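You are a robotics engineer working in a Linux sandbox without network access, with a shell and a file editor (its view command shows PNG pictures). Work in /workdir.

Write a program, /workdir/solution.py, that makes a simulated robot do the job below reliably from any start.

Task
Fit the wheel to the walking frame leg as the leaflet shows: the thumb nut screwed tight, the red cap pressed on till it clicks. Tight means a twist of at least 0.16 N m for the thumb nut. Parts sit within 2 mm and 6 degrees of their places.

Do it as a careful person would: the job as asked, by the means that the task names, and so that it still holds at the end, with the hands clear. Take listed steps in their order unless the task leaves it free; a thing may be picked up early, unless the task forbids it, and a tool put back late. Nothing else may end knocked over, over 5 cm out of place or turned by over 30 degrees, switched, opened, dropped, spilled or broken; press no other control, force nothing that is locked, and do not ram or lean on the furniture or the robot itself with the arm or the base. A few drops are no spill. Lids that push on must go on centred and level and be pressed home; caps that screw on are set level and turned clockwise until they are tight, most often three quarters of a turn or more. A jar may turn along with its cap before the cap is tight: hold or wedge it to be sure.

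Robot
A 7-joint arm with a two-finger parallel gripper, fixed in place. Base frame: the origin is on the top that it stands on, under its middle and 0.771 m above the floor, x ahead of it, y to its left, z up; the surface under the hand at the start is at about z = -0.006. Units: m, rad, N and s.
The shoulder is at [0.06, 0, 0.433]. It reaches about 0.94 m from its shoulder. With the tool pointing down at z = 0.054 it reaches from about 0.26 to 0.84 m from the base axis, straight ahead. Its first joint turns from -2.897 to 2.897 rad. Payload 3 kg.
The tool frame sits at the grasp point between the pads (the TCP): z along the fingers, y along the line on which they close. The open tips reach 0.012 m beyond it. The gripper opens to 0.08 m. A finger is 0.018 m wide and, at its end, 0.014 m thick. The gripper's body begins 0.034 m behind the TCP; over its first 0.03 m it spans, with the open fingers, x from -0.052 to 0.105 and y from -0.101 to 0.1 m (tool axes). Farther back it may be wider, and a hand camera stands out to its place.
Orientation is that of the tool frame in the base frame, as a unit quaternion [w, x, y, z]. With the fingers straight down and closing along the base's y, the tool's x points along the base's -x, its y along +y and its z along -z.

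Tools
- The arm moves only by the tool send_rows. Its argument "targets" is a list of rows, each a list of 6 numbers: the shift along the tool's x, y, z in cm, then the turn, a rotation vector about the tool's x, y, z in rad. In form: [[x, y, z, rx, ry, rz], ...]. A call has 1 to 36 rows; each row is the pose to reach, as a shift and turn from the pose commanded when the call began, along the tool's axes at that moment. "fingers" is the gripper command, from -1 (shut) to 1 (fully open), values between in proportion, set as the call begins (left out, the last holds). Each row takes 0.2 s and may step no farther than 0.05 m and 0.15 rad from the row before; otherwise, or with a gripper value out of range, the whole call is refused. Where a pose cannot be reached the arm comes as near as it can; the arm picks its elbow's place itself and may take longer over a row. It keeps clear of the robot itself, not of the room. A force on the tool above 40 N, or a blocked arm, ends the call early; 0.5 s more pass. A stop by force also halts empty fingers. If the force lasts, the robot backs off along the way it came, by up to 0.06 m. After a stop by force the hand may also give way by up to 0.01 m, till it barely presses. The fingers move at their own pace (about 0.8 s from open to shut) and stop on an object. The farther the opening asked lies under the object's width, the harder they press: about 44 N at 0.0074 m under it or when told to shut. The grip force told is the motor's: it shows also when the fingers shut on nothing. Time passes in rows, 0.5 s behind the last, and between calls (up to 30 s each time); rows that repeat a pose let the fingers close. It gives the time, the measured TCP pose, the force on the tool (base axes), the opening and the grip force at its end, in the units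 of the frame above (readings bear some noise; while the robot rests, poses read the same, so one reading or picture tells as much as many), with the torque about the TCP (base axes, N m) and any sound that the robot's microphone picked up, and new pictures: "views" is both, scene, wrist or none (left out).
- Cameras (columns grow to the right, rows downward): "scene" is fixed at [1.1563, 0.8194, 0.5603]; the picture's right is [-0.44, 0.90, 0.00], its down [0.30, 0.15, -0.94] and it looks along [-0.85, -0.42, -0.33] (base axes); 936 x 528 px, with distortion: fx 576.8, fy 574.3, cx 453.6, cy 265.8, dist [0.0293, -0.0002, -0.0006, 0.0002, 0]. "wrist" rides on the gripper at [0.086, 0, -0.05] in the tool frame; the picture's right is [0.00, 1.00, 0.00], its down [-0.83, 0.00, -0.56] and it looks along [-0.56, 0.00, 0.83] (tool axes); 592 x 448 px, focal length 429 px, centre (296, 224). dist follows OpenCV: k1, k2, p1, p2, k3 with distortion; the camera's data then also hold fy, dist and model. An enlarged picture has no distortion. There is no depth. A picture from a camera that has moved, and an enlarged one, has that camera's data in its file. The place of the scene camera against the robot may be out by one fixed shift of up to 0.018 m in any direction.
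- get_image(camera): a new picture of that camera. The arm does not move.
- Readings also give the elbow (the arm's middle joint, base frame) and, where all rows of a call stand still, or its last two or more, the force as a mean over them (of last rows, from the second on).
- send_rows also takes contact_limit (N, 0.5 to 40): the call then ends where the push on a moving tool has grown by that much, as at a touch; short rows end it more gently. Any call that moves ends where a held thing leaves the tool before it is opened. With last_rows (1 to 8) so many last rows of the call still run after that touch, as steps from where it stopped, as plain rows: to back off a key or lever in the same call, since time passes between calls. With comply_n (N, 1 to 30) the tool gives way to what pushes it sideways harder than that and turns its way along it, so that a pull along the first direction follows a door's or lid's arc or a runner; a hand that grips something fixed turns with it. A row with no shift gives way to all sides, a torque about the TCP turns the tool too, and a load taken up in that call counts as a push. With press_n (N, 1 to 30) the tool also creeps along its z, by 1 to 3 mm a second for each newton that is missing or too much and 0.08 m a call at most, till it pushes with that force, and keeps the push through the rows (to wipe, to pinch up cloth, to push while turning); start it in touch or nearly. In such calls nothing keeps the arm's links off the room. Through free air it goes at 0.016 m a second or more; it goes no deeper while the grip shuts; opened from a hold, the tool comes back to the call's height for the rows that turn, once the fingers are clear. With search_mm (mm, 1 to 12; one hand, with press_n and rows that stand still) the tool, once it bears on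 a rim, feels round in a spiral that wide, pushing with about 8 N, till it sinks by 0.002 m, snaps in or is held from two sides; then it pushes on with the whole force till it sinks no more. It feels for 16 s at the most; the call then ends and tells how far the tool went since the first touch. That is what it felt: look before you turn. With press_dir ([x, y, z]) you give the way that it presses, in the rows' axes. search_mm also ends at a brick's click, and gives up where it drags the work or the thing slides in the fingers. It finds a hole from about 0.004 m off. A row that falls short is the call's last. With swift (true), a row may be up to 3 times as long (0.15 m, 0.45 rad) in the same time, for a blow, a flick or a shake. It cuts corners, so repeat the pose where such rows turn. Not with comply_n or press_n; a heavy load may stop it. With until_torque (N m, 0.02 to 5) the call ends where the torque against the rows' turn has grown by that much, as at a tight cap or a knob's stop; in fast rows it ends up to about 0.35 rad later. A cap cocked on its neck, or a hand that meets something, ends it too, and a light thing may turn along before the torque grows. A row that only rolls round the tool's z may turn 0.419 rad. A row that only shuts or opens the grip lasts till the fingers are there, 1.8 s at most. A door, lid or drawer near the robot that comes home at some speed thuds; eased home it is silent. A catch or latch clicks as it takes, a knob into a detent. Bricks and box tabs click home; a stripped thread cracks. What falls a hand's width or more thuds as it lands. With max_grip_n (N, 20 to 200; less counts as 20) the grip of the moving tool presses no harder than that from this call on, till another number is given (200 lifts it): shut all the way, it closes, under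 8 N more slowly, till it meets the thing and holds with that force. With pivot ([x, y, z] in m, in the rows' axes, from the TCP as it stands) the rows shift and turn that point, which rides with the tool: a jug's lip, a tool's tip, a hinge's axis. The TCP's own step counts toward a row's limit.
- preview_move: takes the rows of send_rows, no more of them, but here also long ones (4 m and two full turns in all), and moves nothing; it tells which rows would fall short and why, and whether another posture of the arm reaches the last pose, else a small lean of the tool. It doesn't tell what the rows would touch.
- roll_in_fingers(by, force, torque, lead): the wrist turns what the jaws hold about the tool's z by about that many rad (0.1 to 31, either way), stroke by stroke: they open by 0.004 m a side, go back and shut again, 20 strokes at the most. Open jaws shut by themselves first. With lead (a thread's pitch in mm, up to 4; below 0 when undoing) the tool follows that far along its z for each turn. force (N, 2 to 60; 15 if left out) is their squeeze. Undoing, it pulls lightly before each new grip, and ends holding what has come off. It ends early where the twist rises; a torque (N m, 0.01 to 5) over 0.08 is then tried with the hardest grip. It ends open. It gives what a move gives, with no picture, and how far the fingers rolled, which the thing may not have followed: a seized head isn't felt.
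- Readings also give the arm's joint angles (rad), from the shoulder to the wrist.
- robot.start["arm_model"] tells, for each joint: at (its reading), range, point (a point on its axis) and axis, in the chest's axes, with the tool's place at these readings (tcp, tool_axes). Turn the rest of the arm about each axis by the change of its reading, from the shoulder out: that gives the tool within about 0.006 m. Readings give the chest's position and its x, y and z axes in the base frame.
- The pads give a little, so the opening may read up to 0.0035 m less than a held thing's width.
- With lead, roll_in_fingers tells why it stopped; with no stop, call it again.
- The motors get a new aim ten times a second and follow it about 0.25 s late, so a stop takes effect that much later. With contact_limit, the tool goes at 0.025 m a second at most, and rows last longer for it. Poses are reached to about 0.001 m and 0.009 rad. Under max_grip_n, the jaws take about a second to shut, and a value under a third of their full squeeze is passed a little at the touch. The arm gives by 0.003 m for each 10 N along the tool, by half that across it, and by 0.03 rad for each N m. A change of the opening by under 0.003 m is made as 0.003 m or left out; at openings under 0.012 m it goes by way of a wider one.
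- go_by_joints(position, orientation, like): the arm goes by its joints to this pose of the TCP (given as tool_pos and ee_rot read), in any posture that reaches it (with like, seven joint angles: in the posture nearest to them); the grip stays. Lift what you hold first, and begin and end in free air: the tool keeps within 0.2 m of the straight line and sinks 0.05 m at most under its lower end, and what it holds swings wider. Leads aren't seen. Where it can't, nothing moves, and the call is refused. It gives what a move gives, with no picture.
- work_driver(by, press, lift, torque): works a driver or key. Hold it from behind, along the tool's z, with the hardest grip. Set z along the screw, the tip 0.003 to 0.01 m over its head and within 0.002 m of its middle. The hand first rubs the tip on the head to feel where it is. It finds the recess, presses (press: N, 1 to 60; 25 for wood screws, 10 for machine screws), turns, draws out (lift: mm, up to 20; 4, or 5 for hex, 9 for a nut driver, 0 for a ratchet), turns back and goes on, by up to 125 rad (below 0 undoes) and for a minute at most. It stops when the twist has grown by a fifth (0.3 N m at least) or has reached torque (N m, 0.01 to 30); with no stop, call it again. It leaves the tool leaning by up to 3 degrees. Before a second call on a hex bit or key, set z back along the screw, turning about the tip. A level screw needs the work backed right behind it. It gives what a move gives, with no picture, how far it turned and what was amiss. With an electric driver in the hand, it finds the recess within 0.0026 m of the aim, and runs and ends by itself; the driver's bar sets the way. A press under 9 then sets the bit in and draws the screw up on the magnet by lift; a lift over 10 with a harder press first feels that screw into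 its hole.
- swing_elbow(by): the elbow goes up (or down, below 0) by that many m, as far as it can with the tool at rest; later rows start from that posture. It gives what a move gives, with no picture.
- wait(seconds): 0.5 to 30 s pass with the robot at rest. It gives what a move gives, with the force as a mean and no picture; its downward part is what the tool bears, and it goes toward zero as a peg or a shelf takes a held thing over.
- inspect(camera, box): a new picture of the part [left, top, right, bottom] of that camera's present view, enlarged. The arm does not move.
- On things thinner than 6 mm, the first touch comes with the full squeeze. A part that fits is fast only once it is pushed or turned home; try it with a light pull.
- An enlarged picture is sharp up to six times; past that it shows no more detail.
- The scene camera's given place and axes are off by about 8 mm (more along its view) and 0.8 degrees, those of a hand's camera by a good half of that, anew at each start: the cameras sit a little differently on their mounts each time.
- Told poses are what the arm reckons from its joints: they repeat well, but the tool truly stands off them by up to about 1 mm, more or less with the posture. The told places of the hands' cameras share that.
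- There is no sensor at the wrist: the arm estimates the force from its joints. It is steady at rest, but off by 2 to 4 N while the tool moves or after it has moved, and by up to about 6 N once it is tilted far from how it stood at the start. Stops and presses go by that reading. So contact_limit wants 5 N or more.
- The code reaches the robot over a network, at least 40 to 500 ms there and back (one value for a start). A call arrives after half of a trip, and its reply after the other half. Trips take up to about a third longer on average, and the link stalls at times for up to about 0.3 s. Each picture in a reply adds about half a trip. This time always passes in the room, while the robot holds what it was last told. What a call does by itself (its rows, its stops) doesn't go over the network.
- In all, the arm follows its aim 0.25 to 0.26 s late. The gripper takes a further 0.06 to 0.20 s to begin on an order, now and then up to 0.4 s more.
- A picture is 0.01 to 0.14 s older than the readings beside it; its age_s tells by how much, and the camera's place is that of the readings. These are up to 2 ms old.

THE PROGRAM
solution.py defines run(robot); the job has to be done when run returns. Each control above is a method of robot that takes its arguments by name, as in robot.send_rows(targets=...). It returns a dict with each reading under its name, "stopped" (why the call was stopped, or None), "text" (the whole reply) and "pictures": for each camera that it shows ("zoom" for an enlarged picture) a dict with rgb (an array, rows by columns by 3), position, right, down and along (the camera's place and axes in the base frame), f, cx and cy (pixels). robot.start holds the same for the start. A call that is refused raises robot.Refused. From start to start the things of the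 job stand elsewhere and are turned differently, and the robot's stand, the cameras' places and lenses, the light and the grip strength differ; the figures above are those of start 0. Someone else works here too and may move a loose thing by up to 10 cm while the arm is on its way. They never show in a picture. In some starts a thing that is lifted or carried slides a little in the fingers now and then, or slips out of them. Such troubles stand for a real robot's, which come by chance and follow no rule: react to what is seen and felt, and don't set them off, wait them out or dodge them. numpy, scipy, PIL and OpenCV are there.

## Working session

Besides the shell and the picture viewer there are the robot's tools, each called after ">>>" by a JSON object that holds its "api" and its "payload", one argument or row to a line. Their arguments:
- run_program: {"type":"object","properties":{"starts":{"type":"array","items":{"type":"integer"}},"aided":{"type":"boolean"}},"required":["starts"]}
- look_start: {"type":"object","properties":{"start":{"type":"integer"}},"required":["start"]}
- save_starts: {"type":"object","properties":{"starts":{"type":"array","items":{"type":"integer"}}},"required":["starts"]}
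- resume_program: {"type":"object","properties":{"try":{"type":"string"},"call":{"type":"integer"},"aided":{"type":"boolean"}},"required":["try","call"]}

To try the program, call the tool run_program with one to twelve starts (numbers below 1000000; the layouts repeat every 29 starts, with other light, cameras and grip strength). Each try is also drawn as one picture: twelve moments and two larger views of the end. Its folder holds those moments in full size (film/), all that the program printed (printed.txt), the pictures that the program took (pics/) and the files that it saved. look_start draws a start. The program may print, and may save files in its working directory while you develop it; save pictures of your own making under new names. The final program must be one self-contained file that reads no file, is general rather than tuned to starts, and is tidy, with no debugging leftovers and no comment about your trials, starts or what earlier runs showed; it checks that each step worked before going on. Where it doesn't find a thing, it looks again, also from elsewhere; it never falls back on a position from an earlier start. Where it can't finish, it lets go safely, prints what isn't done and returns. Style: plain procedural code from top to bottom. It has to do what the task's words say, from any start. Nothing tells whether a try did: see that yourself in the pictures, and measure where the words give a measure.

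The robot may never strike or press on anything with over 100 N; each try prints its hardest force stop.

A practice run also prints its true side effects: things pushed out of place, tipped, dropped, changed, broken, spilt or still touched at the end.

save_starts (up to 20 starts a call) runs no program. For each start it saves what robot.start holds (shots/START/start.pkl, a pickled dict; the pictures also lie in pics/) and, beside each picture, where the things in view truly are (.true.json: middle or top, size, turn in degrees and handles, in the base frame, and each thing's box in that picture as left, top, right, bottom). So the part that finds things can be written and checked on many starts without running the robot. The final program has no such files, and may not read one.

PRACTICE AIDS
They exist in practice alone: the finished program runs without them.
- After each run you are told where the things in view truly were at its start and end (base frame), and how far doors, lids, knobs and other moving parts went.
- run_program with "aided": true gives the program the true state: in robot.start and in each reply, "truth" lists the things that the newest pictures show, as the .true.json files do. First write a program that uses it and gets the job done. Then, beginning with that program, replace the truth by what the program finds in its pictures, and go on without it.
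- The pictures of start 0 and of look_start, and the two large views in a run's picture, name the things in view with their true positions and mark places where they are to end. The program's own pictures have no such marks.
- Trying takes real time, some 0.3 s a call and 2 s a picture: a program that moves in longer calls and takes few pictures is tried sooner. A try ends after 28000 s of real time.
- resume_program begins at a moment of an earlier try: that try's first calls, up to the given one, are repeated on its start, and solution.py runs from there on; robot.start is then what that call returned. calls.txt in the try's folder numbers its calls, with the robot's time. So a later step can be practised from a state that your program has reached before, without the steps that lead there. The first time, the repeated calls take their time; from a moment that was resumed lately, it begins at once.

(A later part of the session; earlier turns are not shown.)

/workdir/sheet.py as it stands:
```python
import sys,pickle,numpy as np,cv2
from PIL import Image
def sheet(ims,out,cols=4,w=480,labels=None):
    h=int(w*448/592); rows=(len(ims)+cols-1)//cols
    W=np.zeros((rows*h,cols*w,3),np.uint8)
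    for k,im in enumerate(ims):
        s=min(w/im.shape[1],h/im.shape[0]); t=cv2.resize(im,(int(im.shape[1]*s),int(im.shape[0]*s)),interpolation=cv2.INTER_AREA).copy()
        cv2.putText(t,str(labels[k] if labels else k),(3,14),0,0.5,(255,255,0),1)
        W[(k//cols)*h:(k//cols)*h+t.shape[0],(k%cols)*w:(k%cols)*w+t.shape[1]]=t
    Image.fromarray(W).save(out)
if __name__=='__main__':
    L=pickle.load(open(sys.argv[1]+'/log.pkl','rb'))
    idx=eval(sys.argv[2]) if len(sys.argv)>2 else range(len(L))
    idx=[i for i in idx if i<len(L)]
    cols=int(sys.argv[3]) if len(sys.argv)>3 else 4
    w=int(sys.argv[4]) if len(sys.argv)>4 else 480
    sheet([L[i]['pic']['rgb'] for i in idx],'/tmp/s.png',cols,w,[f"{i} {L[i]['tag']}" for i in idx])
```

View /tmp/s.png

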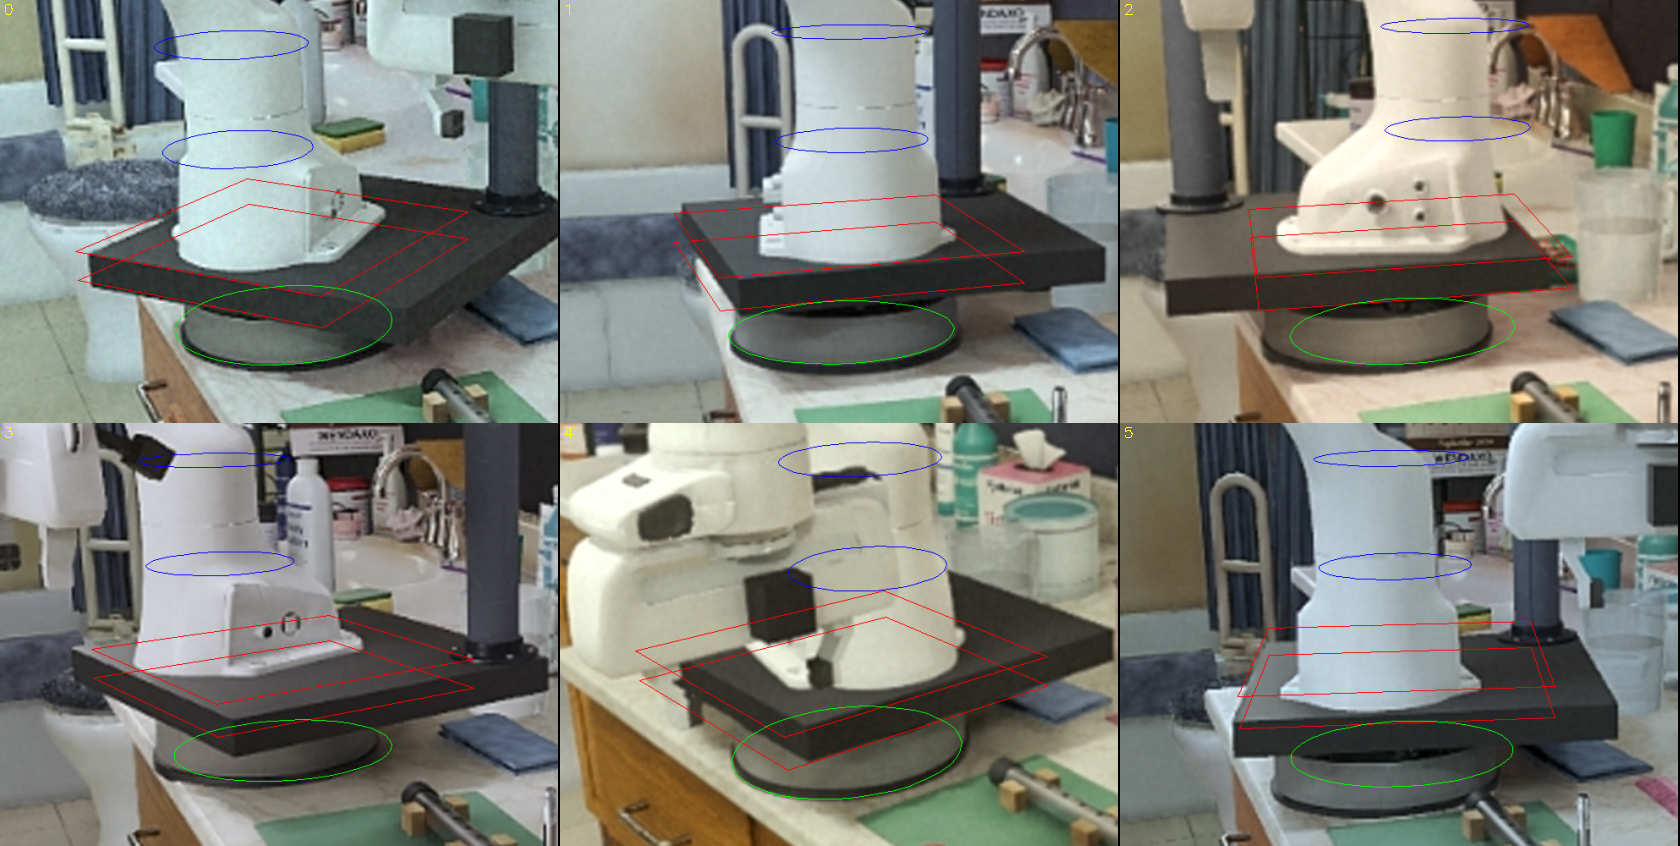

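```bash
cd /workdir && mkdir -p src
cat > src/a_base.py <<'EOF'
"""Fits the wheel to the walking frame leg.

The leaflet's order is spacer, bearing, wheel, bearing, washer, thumb nut, cap.
The scene camera finds the mat, the wrist camera does all the measuring: it is
first calibrated on one of the parts, and from then on the outlines of the parts
and of the axle are fitted to enlarged pictures, on the mat, in the fingers and
on the axle. Lengths are in metres and in the base frame unless marked as mm.
"""
import cv2
import numpy as np
from scipy.optimize import least_squares
from scipy.spatial.transform import Rotation

MM = 0.001
UP = np.array([0.0, 0.0, 1.0])

TIP = 0.012             # the fingertips, beyond the TCP
PALM = 0.034            # the gripper's body, behind the TCP
FULL_OPENING = 0.08
MAT_THICKNESS = 0.004
TRAVEL_HEIGHT = 0.165   # of the TCP over the mat

ARM = {}                # the latest readings
MODEL = {}              # the arm's joints and the wrist camera's mount
KIT = {}                # the mat, the axle, the loose parts and the fitted ones


class Trouble(Exception):
    """A step did not work."""


# ---------------------------------------------------------------- geometry

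def unit(v):
    return v / np.maximum(np.linalg.norm(v, axis=-1, keepdims=True), 1e-12)


def turn(vector):
    return Rotation.from_rotvec(vector).as_matrix()


def rotvec(matrix):
    return Rotation.from_matrix(matrix).as_rotvec()


def heading(angle):
    return np.stack([np.cos(angle), np.sin(angle), np.zeros_like(angle)], -1)


def angle_between(a, b):
    return float(np.arccos(np.clip(unit(a) @ unit(b), -1, 1)))


def swing(a, b):
    """The shortest rotation that takes direction a to direction b."""
    return turn(unit(np.cross(a, b)) * angle_between(a, b))


def hand(yaw, lean=0.0):
    """Fingers down with the camera's side toward yaw; lean raises that side."""
    x = heading(yaw)
    return np.column_stack([x, np.cross(-UP, x), -UP]) @ turn([0, lean, 0])


def yaw_of(R):
    return np.arctan2(R[0, 1], -R[1, 1])


def bearing_of(p):
    """Direction and level distance of a point from the shoulder."""
    d = p - MODEL["shoulder"]
    return np.arctan2(d[1], d[0]), np.hypot(d[0], d[1])


def wrist_roll(p, R):
    """The last joint's angle for this pose, within its range."""
    middle = MODEL["range"][6].mean()
    return (bearing_of(p)[0] - yaw_of(R) - middle) % (2 * np.pi) - np.pi + middle


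# -------------------------------------------------------------- kinematics

def forward(q):
    """TCP, tool axes and Jacobian at these joint angles."""
    R, t = np.eye(3), MODEL["chest"]
    axes, points = [], []
    turns = turn(MODEL["axis"] * (q - MODEL["at"])[:, None])
    for axis, point, T in zip(MODEL["axis"], MODEL["point"], turns):
        axes.append(R @ axis)
        points.append(R @ point + t)
        t, R = t + R @ (point - T @ point), R @ T
    tcp, axes = R @ MODEL["tcp"] + t, np.array(axes)
    jacobian = np.vstack([np.cross(axes, tcp - np.array(points)).T, axes.T])
    return tcp, R @ MODEL["tool_axes"].T, jacobian


def posture(p, R):
    """Elbow-up joint angles for a pose, or None if it is not comfortably in reach."""
    q = np.array([bearing_of(p)[0], 0.5, 0.0, 2.2, 0.0, 0.44, wrist_roll(p, R)])
    freedom = np.array([1, 1, 0.5, 1, 0.4, 1, 1])
    for _ in range(40):
        tcp, axes, jacobian = forward(q)
        error = np.r_[p - tcp, rotvec(R @ axes.T)]
        if np.abs(error).max() < 5e-4:
            low, high = MODEL["range"].T
            inside = np.all((q > low + 0.05) & (q < high - 0.04))
            return q if inside and q[3] > 0.75 and abs(q[2]) < 0.8 and abs(q[4]) < 1.2 else None
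        A = jacobian * freedom
        step = freedom * (A.T @ np.linalg.solve(A @ A.T + 1e-4 * np.eye(6), error))
        q = q + step * min(1.0, 0.4 / np.abs(step).max())
    return None


# ------------------------------------------------------------------ motion

def read(reply):
    w, x, y, z = reply["ee_rot"]
    ARM.update(p=np.array(reply["tool_pos"]), R=Rotation.from_quat([x, y, z, w]).as_matrix(),
               q=np.array(reply["joint angles"]), width=reply["grip_width"],
               twist=reply["moment"][2], force=np.array(reply["contact_force"]),
               stopped=reply["stopped"], text=reply["text"])
    return reply


def line(p0, R0, p1, R1, step):
    """Poses along a straight line; the hand turns the way that the wrist allows."""
    yaws = [bearing_of(p)[0] + np.pi - wrist_roll(p, R) for p, R in ((p0, R0), (p1, R1))]
    leans = [rotvec(hand(yaw).T @ R) for yaw, R in zip(yaws, (R0, R1))]
    sweep = abs(yaws[1] - yaws[0]) + np.linalg.norm(leans[1] - leans[0])
    count = int(max(1, np.ceil(np.linalg.norm(p1 - p0) / step), np.ceil(sweep / 0.13)))
    return [(p0 + (p1 - p0) * k,
             hand(yaws[0] + (yaws[1] - yaws[0]) * k) @ turn(leans[0] + (leans[1] - leans[0]) * k))
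            for k in np.arange(1, count + 1) / count]


def as_rows(poses):
    return [np.r_[100 * ARM["R"].T @ (p - ARM["p"]), rotvec(ARM["R"].T @ R)].tolist()
            for p, R in poses]


def move(robot, p, R=None, step=0.03, rest=0, **options):
    """Moves in a straight line. False if the move was stopped or fell short."""
    R = ARM["R"] if R is None else R
    for _ in range(12):
        poses = line(ARM["p"], ARM["R"], p, R, step)
        last = len(poses) <= 20
        read(robot.send_rows(targets=as_rows(poses + poses[-1:] * rest if last else poses[:18]),
                             **options))
        if ARM["stopped"] or "out of reach" in ARM["text"]:
            return False
        if last:
            return True
    return False


def settle(robot, p, R):
    """Takes out what is left of a move's error."""
    for _ in range(3):
        if np.linalg.norm(p - ARM["p"]) < 0.3 * MM and np.linalg.norm(rotvec(ARM["R"].T @ R)) < 0.006:
            return
        move(robot, p, R, rest=1)


def feel(robot, p, limit, R=None):
    """Moves slowly toward p. True if a push of that many newtons ended the move."""
    return not move(robot, p, R, step=0.004, contact_limit=limit) and bool(ARM["stopped"])


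def set_jaws(robot, opening):
    fingers = float(np.clip(2 * opening / FULL_OPENING - 1, -1, 1))
    read(robot.send_rows(targets=[[0.0] * 6] * 4, fingers=fingers))


def lifted(p):
    """The point at travel height, and in easy reach, from which p is approached."""
    angle, distance = bearing_of(p)
    level = MODEL["shoulder"] * [1, 1, 0] + heading(angle) * np.clip(distance, 0.36, 0.76)
    return level + UP * max(p[2], KIT["mat_z"] + TRAVEL_HEIGHT)


def mend_posture(robot):
    """Brings the elbow back up and the wrist back round where they have drifted."""
    q = posture(ARM["p"], ARM["R"])
    if q is not None and np.abs(q - ARM["q"])[[2, 4]].max() > 0.6:
        x, y, z, w = Rotation.from_matrix(ARM["R"]).as_quat()
        read(robot.go_by_joints(position=ARM["p"].tolist(), orientation=[w, x, y, z], like=q.tolist()))


def travel(robot, p, R):
    """Goes to a pose by way of travel height; large turns are made over the mat."""
    legs = [(lifted(ARM["p"]), ARM["R"])]
    if abs(wrist_roll(p, R) - wrist_roll(ARM["p"], ARM["R"])) > 0.6:
        middle = KIT["mat_middle"] * [1, 1, 0] + UP * max(lifted(p)[2], lifted(ARM["p"])[2])
        legs += [(middle, ARM["R"]), (middle, R)]
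    legs += [(lifted(p), R), (p, R)]
    for k, (point, axes) in enumerate(legs):
        if np.linalg.norm(point - ARM["p"]) > 0.004 or np.linalg.norm(rotvec(ARM["R"].T @ axes)) > 0.02:
            if not move(robot, point, axes) and ARM["stopped"]:
                return False
        if k < len(legs) - 1:
            mend_posture(robot)
    settle(robot, p, R)
    return np.linalg.norm(p - ARM["p"]) < 0.003


def wake(robot):
    read(robot.start)
    MODEL.update({key: np.array(value, float) for key, value in robot.start["arm_model"].items()})
    MODEL["chest"] = np.array(robot.start["chest position"])
    MODEL["shoulder"] = MODEL["chest"] + MODEL["point"][1]
    wrist = robot.start["pictures"]["wrist"]
    told = np.column_stack([wrist["right"], wrist["down"], wrist["along"]])
    MODEL.update(mount_R=ARM["R"].T @ told, mount_p=ARM["R"].T @ (wrist["position"] - ARM["p"]),
                 lens={key: wrist[key] for key in ("f", "cx", "cy")}, frame=wrist["rgb"].shape[1::-1],
                 fix=np.zeros(6))


# ----------------------------------------------------------------- cameras

def project(view, points):
    """Pixels and depths of points."""
    local = (points - view["p"]) @ view["R"]
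    depth = np.maximum(local[..., 2], 1e-4)
    return local[..., :2] / depth[..., None] * view["f"] + [view["cx"], view["cy"]], depth


def ray(view, pixel):
    return unit(view["R"] @ [pixel[0] - view["cx"], pixel[1] - view["cy"], view["f"]])


def on_level(view, pixel, z):
    direction = ray(view, pixel)
    return view["p"] + direction * (z - view["p"][2]) / min(direction[2], -1e-3)


def corrected(p, R, fix):
    """A told place of the wrist camera, put right by the calibration."""
    return {"p": p + R @ fix[:3], "R": R @ turn(fix[3:])}


def wrist_view(p, R):
    """The wrist camera as it would stand with the tool in this pose."""
    return {**MODEL["lens"], **corrected(p + R @ MODEL["mount_p"], R @ MODEL["mount_R"], MODEL["fix"])}


def as_view(picture):
    told = np.column_stack([picture["right"], picture["down"], picture["along"]])
    told = picture["position"], Rotation.from_matrix(told).as_matrix()
    return {"rgb": picture["rgb"], "f": picture["f"], "cx": picture["cx"] - 0.5, "cy": picture["cy"] - 0.5,
            "told": told, **corrected(*told, MODEL["fix"])}


def wide_picture(robot):
    return as_view(robot.get_image(camera="wrist")["pictures"]["wrist"])


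def close_picture(robot, point, reach):
    """An enlarged wrist picture of all that lies within reach of a point."""
    width, height = MODEL["frame"]
    pixel, depth = project(wrist_view(ARM["p"], ARM["R"]), point)
    half = np.clip(reach * MODEL["lens"]["f"] / depth, height / 12, height / 2) * np.array([width / height, 1])
    pixel = np.clip(pixel, half, [width, height] - half)
    box = np.clip(np.r_[pixel - half, pixel + half].round(), 0, [width, height] * 2)
    return as_view(robot.inspect(camera="wrist", box=box.astype(int).tolist())["pictures"]["zoom"])


EOF
cat > src/dev.py <<'EOF'


# ---- development logger
import pickle as _pk, time as _tm, os as _os, traceback as _tb
np.set_printoptions(precision=4, suppress=True, linewidth=200)
_OUT = open('out.txt', 'w'); _LOG = []; _TAG = ['']; _TRUTH = {}
def say(*a): print(*a, file=_OUT, flush=True)
class Spy:
    def __init__(s, r): s.r = r; s.start = r.start; s.Refused = r.Refused; s.n = 0; s.t0 = _tm.time()
    def __getattr__(s, name):
        def f(**kw):
            s.n += 1
            r = getattr(s.r, name)(**kw)
            import sys
            fr = sys._getframe(1); st = []
            while fr and fr.f_code.co_name != 'run' and len(st) < 8: st.append(fr.f_code.co_name); fr = fr.f_back
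            who = '<'.join(st[:4])
            if 'truth' in r: _TRUTH['now'] = r['truth']
            if 'tool_pos' in r:
                skip = ('clock','tool_pos','ee_rot','contact_force','moment','grip_width','gripper_force','joint angles','elbow','chest','joints allow','mean force')
                extra = [l[:110] for l in r['text'].split('\n') if not l.startswith(skip)]
                o = {k: (round(v, 3) if isinstance(v, float) else v) for k, v in kw.items() if k not in ('targets', 'position', 'orientation', 'like')}
                say(f"  #{s.n} {name[:6]} {who} t={r['clock']} real={_tm.time()-s.t0:.0f}", r['tool_pos'], 'F', r['contact_force'], 'Mz', r['moment'][2], 'q', np.round(r['joint angles'], 2).tolist(), 'w', r['grip_width'], o, ' / '.join(extra))
            for cam, pic in r.get('pictures', {}).items():
                ok, enc = cv2.imencode('.png', pic['rgb'])
                _LOG.append(dict(n=s.n, tag=_TAG[0] or who, cam=kw.get('camera'), pic={**pic, 'rgb': enc}, p=ARM['p'].copy(), R=ARM['R'].copy(), width=ARM['width'], truth=r.get('truth'), fix=MODEL['fix'].copy()))
                say(f"  #{s.n} picture {len(_LOG)-1} {who}")
            return r
        return f
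_run = run
def run(robot):
    try:
        _run(Spy(robot))
    except BaseException:
        say(_tb.format_exc()); raise
    finally:
        _pk.dump(dict(log=_LOG, model=MODEL, kit={k: v for k, v in KIT.items()}, truth=robot.start.get('truth')), open('log.pkl', 'wb'))
EOF
cat > src/x_collect.py <<'EOF'
def run(robot):
    wake(robot)
    T=[]
    for t in robot.start['truth']:
        if t['centre'] not in [o['centre'] for o in T]: T.append(t)
    get=lambda n:[t for t in T if t['name']==n]
    leg=get('walking frame leg')[0]; a=np.radians(leg['yaw']); u=heading(a); v=np.cross(UP,u)
    ax=np.array(leg['centre'])+u*(leg['size'][0]/2-leg['size'][1]/2); ax[2]=leg['foot_top_z'][1]
    KIT.update(mat_z=leg['foot_top_z'][0],mat_middle=ax-v*0.034)
    mid=KIT['mat_middle']*[1,1,0]
    move(robot,np.array([*ARM['p'][:2],0.33]))
    for du,lean in ((-0.14,0.7),(0.05,0.55),(0.2,0.35)):
        p=mid+u*du+UP*0.31
        move(robot,p,hand(a+np.pi,lean),rest=1); _TAG[0]='survey'; wide_picture(robot)
    c=np.array(get('thick washer')[0]['centre']); az=bearing_of(c)[0]
    _TAG[0]='calib'
    move(robot,c+UP*0.2,hand(az+np.pi))
    for dy,lean,off in ((1.5,0,(0,0,0.085)),(1.5,0.3,(0.04,0.08,0.16)),(0,0.45,(-0.01,0,0.085)),(0,-0.15,(0.03,-0.07,0.15)),(-1.5,0,(0,0,0.085)),(-1.5,0.3,(0.04,-0.03,0.11))):
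        R=hand(az+np.pi+dy,lean); move(robot,c-R@np.array(off)+UP*0.04,R); move(robot,c-R@np.array(off),R,rest=1); close_picture(robot,c,0.025); move(robot,ARM['p']+UP*0.04)
    move(robot,lifted(ARM['p']))
    _TAG[0]='axle'
    for dy in (-1.2,0,1.2):
        travel(robot,ax+UP*0.03,hand(a+np.pi+dy)); close_picture(robot,ax,0.015); wide_picture(robot)
    for n in ('axle spacer','ball bearing','thumb nut','axle cap','frame wheel'):
        for t in get(n):
            c=np.array(t['centre']); az,r=bearing_of(c); _TAG[0]=n
            for dy in (0,0.8):
                R=hand(az+np.pi+dy,0.45 if r<0.42 else -0.3 if r>0.76 else 0)
                p=c-R[:,2]*(0.09 if np.hypot(*(c-ax)[:2])<0.14 or r<0.3 or n=='frame wheel' else 0.05)
                if dy==0: travel(robot,p,R)
                else: move(robot,p,R,rest=1)
                close_picture(robot,c,t['size'][0]*0.6+0.006)
    travel(robot,ax+UP*0.06,hand(a+np.pi))
    set_jaws(robot,0.03); _TAG[0]='fingers'; close_picture(robot,ARM['p'],0.02)
EOF
cat src/a_base.py src/x_collect.py src/dev.py > solution.py
```

```text
(no output)
```

>>> {"api": "run_program", "payload": {
  "starts": [0,13,11,15],
  "aided": true
}}

```text
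start 0: the program ran to its end; ended at 171 s after 131 calls; force stops 0; side effects: none; picture: runs/010_start0/film.png
truly, at the start (base frame, m): walking frame leg middle [0.19, 0.33, 0.051], turned 51.0 degrees; axle spacer middle [0.328, 0.276, 0.002], turned 38.0 degrees; ball bearing middle [0.259, 0.263, 0.002], turned -92.0 degrees; frame wheel middle [0.443, 0.624, 0.015], turned -35.0 degrees; ball bearing middle [0.3, 0.232, 0.0], turned 43.0 degrees; thick washer middle [0.408, 0.441, 0.007], turned 51.0 degrees; thumb nut middle [0.393, 0.366, 0.005], turned 123.0 degrees; axle cap middle [0.49, 0.504, 0.005], turned -29.0 degrees; crusher lever middle [0.142, 0.571, 0.138], turned to 80.0 degrees (shut 0.0, open 80.0); wheel jig middle [0.297, 0.41, 0.007], turned 51.0 degrees; tablet crusher middle [0.188, 0.628, 0.027], turned 141.0 degrees; left hearing aid middle [0.0, 0.507, 0.003], turned 51.0 degrees; hearing aid dish middle [0.014, 0.525, 0.001], turned 51.0 degrees
truly, at the end (base frame, m): walking frame leg middle [0.19, 0.33, 0.051], turned 51.0 degrees; axle spacer middle [0.328, 0.276, 0.002], turned 38.0 degrees; ball bearing middle [0.259, 0.263, 0.002], turned -92.0 degrees; frame wheel middle [0.443, 0.624, 0.015], turned -35.0 degrees; ball bearing middle [0.3, 0.232, 0.0], turned 43.0 degrees; thick washer middle [0.408, 0.441, 0.007], turned 51.0 degrees; thumb nut middle [0.393, 0.366, 0.005], turned 123.0 degrees; axle cap middle [0.49, 0.504, 0.005], turned -29.0 degrees; wheel jig middle [0.297, 0.41, 0.007], turned 51.0 degrees; crusher lever middle [0.142, 0.571, 0.138], turned to 80.0 degrees (shut 0.0, open 80.0); tablet crusher middle [0.188, 0.628, 0.027], turned 141.0 degrees; hearing aid dish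 middle [0.014, 0.525, 0.001], turned 51.0 degrees; left hearing aid middle [0.0, 0.507, 0.003], turned 51.0 degrees; tablet middle [0.361, 0.713, 0.001], turned 141.0 degrees; tablet middle [0.33, 0.738, 0.001], turned 141.0 degrees; comb middle [-0.033, 0.357, -0.003], turned 49.0 degrees
truly, parts that move: crusher lever turns from 0 (shut) to 80 (open) degrees: 80 at the start, 80 to 80 on the way, 80 at the end; sunday lid turns from 0 (shut) to 115 (open) degrees: -0 at the start, -0 to -0 on the way, -0 at the end; top hearing drawer slides from 0 (shut) to 380 (open) mm: 47 at the start, 47 to 47 on the way, 47 at the end; top tablet drawer slides from 0 (shut) to 380 (open) mm: 59.3 at the start, 59.3 to 59.3 on the way, 59.3 at the end; saturday lid turns from 0 (shut) to 115 (open) degrees: -0 at the start, -0 to -0 on the way, -0 at the end; friday lid turns from 0 (shut) to 115 (open) degrees: -0 at the start, -0 to -0 on the way, -0 at the end; thursday lid turns from 0 (shut) to 115 (open) degrees: -0 at the start, -0 to -0 on the way, -0 at the end; wednesday lid turns from 0 (shut) to 115 (open) degrees: -0 at the start, -0 to -0 on the way, -0 at the end

start 13: the program ran to its end; ended at 185 s after 134 calls; force stops 0; side effects: none; picture: runs/010_start13/film.png
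truly, at the start (base frame, m): walking frame leg middle [0.317, 0.045, 0.048], turned -2.0 degrees; axle spacer middle [0.462, -0.041, 0.001], turned 59.0 degrees; ball bearing middle [0.288, -0.097, -0.003], turned -27.0 degrees; frame wheel middle [0.732, -0.004, 0.012], turned -116.0 degrees; ball bearing middle [0.242, -0.077, -0.001], turned 93.0 degrees; thick washer middle [0.534, -0.061, 0.005], turned -2.0 degrees; thumb nut middle [0.593, -0.094, 0.003], turned 72.0 degrees; axle cap middle [0.552, -0.024, 0.002], turned -141.0 degrees; wheel jig middle [0.443, 0.007, 0.005], turned -2.0 degrees
truly, at the end (base frame, m): walking frame leg middle [0.317, 0.045, 0.048], turned -2.0 degrees; axle spacer middle [0.462, -0.041, 0.001], turned 59.0 degrees; ball bearing middle [0.288, -0.097, -0.003], turned -27.0 degrees; frame wheel middle [0.732, -0.004, 0.012], turned -116.0 degrees; ball bearing middle [0.242, -0.077, -0.001], turned 93.0 degrees; thick washer middle [0.534, -0.061, 0.005], turned -2.0 degrees; thumb nut middle [0.593, -0.094, 0.003], turned 72.0 degrees; axle cap middle [0.552, -0.024, 0.002], turned -141.0 degrees; wheel jig middle [0.443, 0.007, 0.005], turned -2.0 degrees; crusher lever middle [0.478, 0.228, 0.136], turned to 80.0 degrees (shut 0.0, open 80.0); tablet crusher middle [0.552, 0.225, 0.025], turned 88.0 degrees; hearing aid dish middle [0.365, 0.302, -0.001], turned -2.0 degrees; left hearing aid middle [0.342, 0.303, 0.001], turned -2.0 degrees; tablet middle [0.724, 0.138, -0.002], turned 88.0 degrees; tablet middle [0.725, 0.178, -0.002], turned 88.0 degrees; comb middle [0.202, 0.239, -0.006], turned -4.0 degrees
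truly, parts that move: crusher lever turns from 0 (shut) to 80 (open) degrees: 80 at the start, 80 to 80 on the way, 80 at the end; sunday lid turns from 0 (shut) to 115 (open) degrees: -0 at the start, -0 to -0 on the way, -0 at the end; top hearing drawer slides from 0 (shut) to 380 (open) mm: 0 at the start, 0 to 0 on the way, 0 at the end; top tablet drawer slides from 0 (shut) to 380 (open) mm: 0 at the start, 0 to 0 on the way, 0 at the end

start 11: the program ran to its end; ended at 181 s after 136 calls; force stops 0; side effects: none; picture: runs/010_start11/film.png
truly, at the start (base frame, m): walking frame leg middle [0.098, -0.375, 0.047], turned -82.0 degrees; axle spacer middle [0.147, -0.414, 0.0], turned -2.0 degrees; ball bearing middle [-0.037, -0.397, -0.002], turned 109.0 degrees; frame wheel middle [0.125, -0.817, 0.01], turned -37.0 degrees; ball bearing middle [-0.049, -0.335, -0.003], turned -109.0 degrees; thick washer middle [0.032, -0.606, 0.004], turned -82.0 degrees; thumb nut middle [0.022, -0.659, 0.002], turned -64.0 degrees; axle cap middle [0.118, -0.636, 0.002], turned -118.0 degrees; wheel jig middle [0.083, -0.505, 0.004], turned -82.0 degrees; crusher lever middle [0.307, -0.5, 0.135], turned to 80.0 degrees (shut 0.0, open 80.0)
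truly, at the end (base frame, m): walking frame leg middle [0.098, -0.375, 0.047], turned -82.0 degrees; ball bearing middle [-0.037, -0.397, -0.002], turned 109.0 degrees; frame wheel middle [0.125, -0.817, 0.01], turned -37.0 degrees; ball bearing middle [-0.049, -0.335, -0.003], turned -109.0 degrees; thick washer middle [0.032, -0.606, 0.004], turned -82.0 degrees; thumb nut middle [0.022, -0.659, 0.002], turned -64.0 degrees; axle cap middle [0.118, -0.636, 0.002], turned -118.0 degrees; wheel jig middle [0.083, -0.505, 0.004], turned -82.0 degrees; crusher lever middle [0.307, -0.5, 0.135], turned to 80.0 degrees (shut 0.0, open 80.0); tablet crusher middle [0.317, -0.573, 0.024], turned 8.0 degrees; hearing aid dish middle [0.36, -0.375, -0.002], turned -82.0 degrees; tablet middle [0.263, -0.757, -0.002], turned 8.0 degrees; tablet middle [0.303, -0.752, -0.002], turned 8.0 degrees; comb middle [0.268, -0.226, -0.007], turned -84.0 degrees; sunday lid middle [0.395, -0.699, 0.014], turned to -0.0 degrees (shut 0.0, open 115.0); tablet middle [0.269, -0.802, -0.002], turned 8.0 degrees
truly, parts that move: crusher lever turns from 0 (shut) to 80 (open) degrees: 80 at the start, 80 to 80 on the way, 80 at the end; sunday lid turns from 0 (shut) to 115 (open) degrees: -0 at the start, -0 to -0 on the way, -0 at the end; top hearing drawer slides from 0 (shut) to 380 (open) mm: 0 at the start, 0 to 0 on the way, 0 at the end; top tablet drawer slides from 0 (shut) to 380 (open) mm: 0 at the start, 0 to 0 on the way, 0 at the end

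start 15: the program ran to its end; ended at 150 s after 132 calls; force stops 0; side effects: none; picture: runs/010_start15/film.png
truly, at the start (base frame, m): walking frame leg middle [0.183, 0.309, 0.055], turned 45.0 degrees; axle spacer middle [0.144, 0.419, 0.001], turned -64.0 degrees; ball bearing middle [0.295, 0.193, -0.001], turned -33.0 degrees; frame wheel middle [0.49, 0.588, 0.017], turned 43.0 degrees; ball bearing middle [0.182, 0.167, 0.003], turned 45.0 degrees; thick washer middle [0.421, 0.402, 0.009], turned 45.0 degrees; thumb nut middle [0.354, 0.448, 0.007], turned -44.0 degrees; axle cap middle [0.459, 0.464, 0.006], turned -99.0 degrees; crusher lever middle [0.164, 0.556, 0.139], turned to 80.0 degrees (shut 0.0, open 80.0); left hearing aid middle [0.016, 0.506, 0.004], turned 45.0 degrees; hearing aid dish middle [0.032, 0.522, 0.002], turned 45.0 degrees; tablet crusher middle [0.215, 0.608, 0.028], turned 135.0 degrees; wheel jig middle [0.303, 0.381, 0.009], turned 45.0 degrees; rechargeable battery middle [0.045, 0.663, 0.02], turned 135.0 degrees; comb middle [-0.031, 0.359, -0.003], turned 43.0 degrees; rechargeable battery middle [0.066, 0.685, 0.02], turned 135.0 degrees
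truly, at the end (base frame, m): walking frame leg middle [0.183, 0.309, 0.055], turned 45.0 degrees; axle spacer middle [0.144, 0.419, 0.001], turned -64.0 degrees; ball bearing middle [0.295, 0.193, -0.001], turned -33.0 degrees; frame wheel middle [0.49, 0.588, 0.017], turned 43.0 degrees; ball bearing middle [0.182, 0.167, 0.003], turned 45.0 degrees; thick washer middle [0.421, 0.402, 0.009], turned 45.0 degrees; thumb nut middle [0.354, 0.448, 0.007], turned -44.0 degrees; axle cap middle [0.459, 0.464, 0.006], turned -99.0 degrees; wheel jig middle [0.303, 0.381, 0.009], turned 45.0 degrees; crusher lever middle [0.164, 0.556, 0.139], turned to 80.0 degrees (shut 0.0, open 80.0); tablet crusher middle [0.215, 0.608, 0.028], turned 135.0 degrees; hearing aid dish middle [0.032, 0.522, 0.002], turned 45.0 degrees; left hearing aid middle [0.016, 0.506, 0.004], turned 45.0 degrees; tablet middle [0.395, 0.676, 0.002], turned 135.0 degrees; tablet middle [0.367, 0.704, 0.002], turned 135.0 degrees; comb middle [-0.031, 0.359, -0.003], turned 43.0 degrees
truly, parts that move: crusher lever turns from 0 (shut) to 80 (open) degrees: 80 at the start, 80 to 80 on the way, 80 at the end; sunday lid turns from 0 (shut) to 115 (open) degrees: -0 at the start, -0 to -0 on the way, -0 at the end; top hearing drawer slides from 0 (shut) to 380 (open) mm: 65 at the start, 65 to 65 on the way, 65 at the end; top tablet drawer slides from 0 (shut) to 380 (open) mm: 0 at the start, 0 to 0 on the way, 0 at the end
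```

```bash
cd /workdir
cat > ld.py <<'EOF'
import pickle,cv2,numpy as np,sys
from sheet import sheet
def load(run):
    D=pickle.load(open(f'/workdir/runs/{run}/log.pkl','rb'))
    for e in D['log']: e['pic']['rgb']=cv2.imdecode(e['pic']['rgb'],cv2.IMREAD_COLOR)
    return D
if __name__=='__main__':
    L=load(sys.argv[1])['log']
    idx=eval(sys.argv[2]) if len(sys.argv)>2 else range(len(L))
    idx=[i for i in idx if i<len(L)]
    sheet([L[i]['pic']['rgb'] for i in idx],'/tmp/s.png',int(sys.argv[3]) if len(sys.argv)>3 else 6,int(sys.argv[4]) if len(sys.argv)>4 else 320,[f"{i} {L[i]['tag'][:30]}" for i in idx])
EOF
for r in 0 13 11 15; do tail -2 runs/010_start$r/out.txt | cut -c1-100; grep -n "reach\|go_by" runs/010_start$r/out.txt | cut -c1-330; done; python3 ld.py 010_start15
```

```text
  #130 send_r set_jaws t=171.0 real=151 [0.2716, 0.4303, 0.1651] F [0.0, -1.1, -0.3] Mz 0.03 q [1.34
  #131 picture 27 close_picture
  #133 send_r set_jaws t=184.8 real=164 [0.4447, 0.0409, 0.1595] F [-1.2, -0.1, 0.9] Mz 0.25 q [-0.1
  #134 picture 27 close_picture
54:  #54 go_by_ mend_posture<travel t=72.3 real=63 [0.4436, 0.0063, 0.16] F [-1.9, 0.9, -0.5] Mz 0.01 q [-0.01, 0.19, 0.02, 2.76, -0.02, 0.2, -1.13] w 0.08 {} 
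84:  #84 go_by_ mend_posture<travel t=113.8 real=104 [0.4438, 0.0054, 0.1596] F [-1.6, -0.2, 0.2] Mz 0.08 q [-0.23, 0.3, 0.19, 2.47, 0.12, 0.81, 0.25] w 0.08 {} 
  #135 send_r set_jaws t=180.8 real=154 [0.1143, -0.5014, 0.1602] F [0.4, -0.2, -0.6] Mz -0.12 q [-1
  #136 picture 27 close_picture
54:  #54 go_by_ mend_posture<travel t=69.3 real=60 [0.0818, -0.5055, 0.1601] F [0.1, 0.5, -1.4] Mz 0.01 q [-1.5, 0.4, -0.02, 2.36, -0.0, 0.38, -1.29] w 0.08 {} 
119:  #119 go_by_ mend_posture<travel t=157.4 real=135 [0.0806, -0.5057, 0.1599] F [-0.6, -1.0, -1.3] Mz -0.06 q [-1.56, 0.41, 0.04, 2.52, 0.06, -0.09, -0.1] w 0.08 {} 
  #131 send_r set_jaws t=149.8 real=131 [0.279, 0.4045, 0.17] F [-0.7, -1.5, 0.8] Mz 0.05 q [1.12, 0
  #132 picture 27 close_picture
34:  #34 go_by_ mend_posture<travel t=40.6 real=34 [0.4944, 0.3825, 0.1638] F [0.7, -0.3, -0.8] Mz -0.06 q [0.37, 0.58, 0.3, 2.04, 0.21, 0.64, 1.11] w 0.0801 {} 
55:  #55 go_by_ mend_posture<travel t=61.9 real=54 [0.3028, 0.38, 0.1641] F [0.9, 0.3, -0.3] Mz 0.01 q [0.98, 0.29, 0.02, 2.55, -0.04, 0.3, -0.95] w 0.0801 {} 
92:  #92 send_r move t=102.7 real=93 [0.2015, 0.1991, 0.0837] F [1.3, 1.0, 0.3] Mz -0.13 q [1.18, 0.39, -0.15, 2.82, 0.14, 0.4, -0.16] w 0.0801 {} out of reach, approached as far as the arm can: row 2 (row 2: the arm would meet the robot's body; short by 0.
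```

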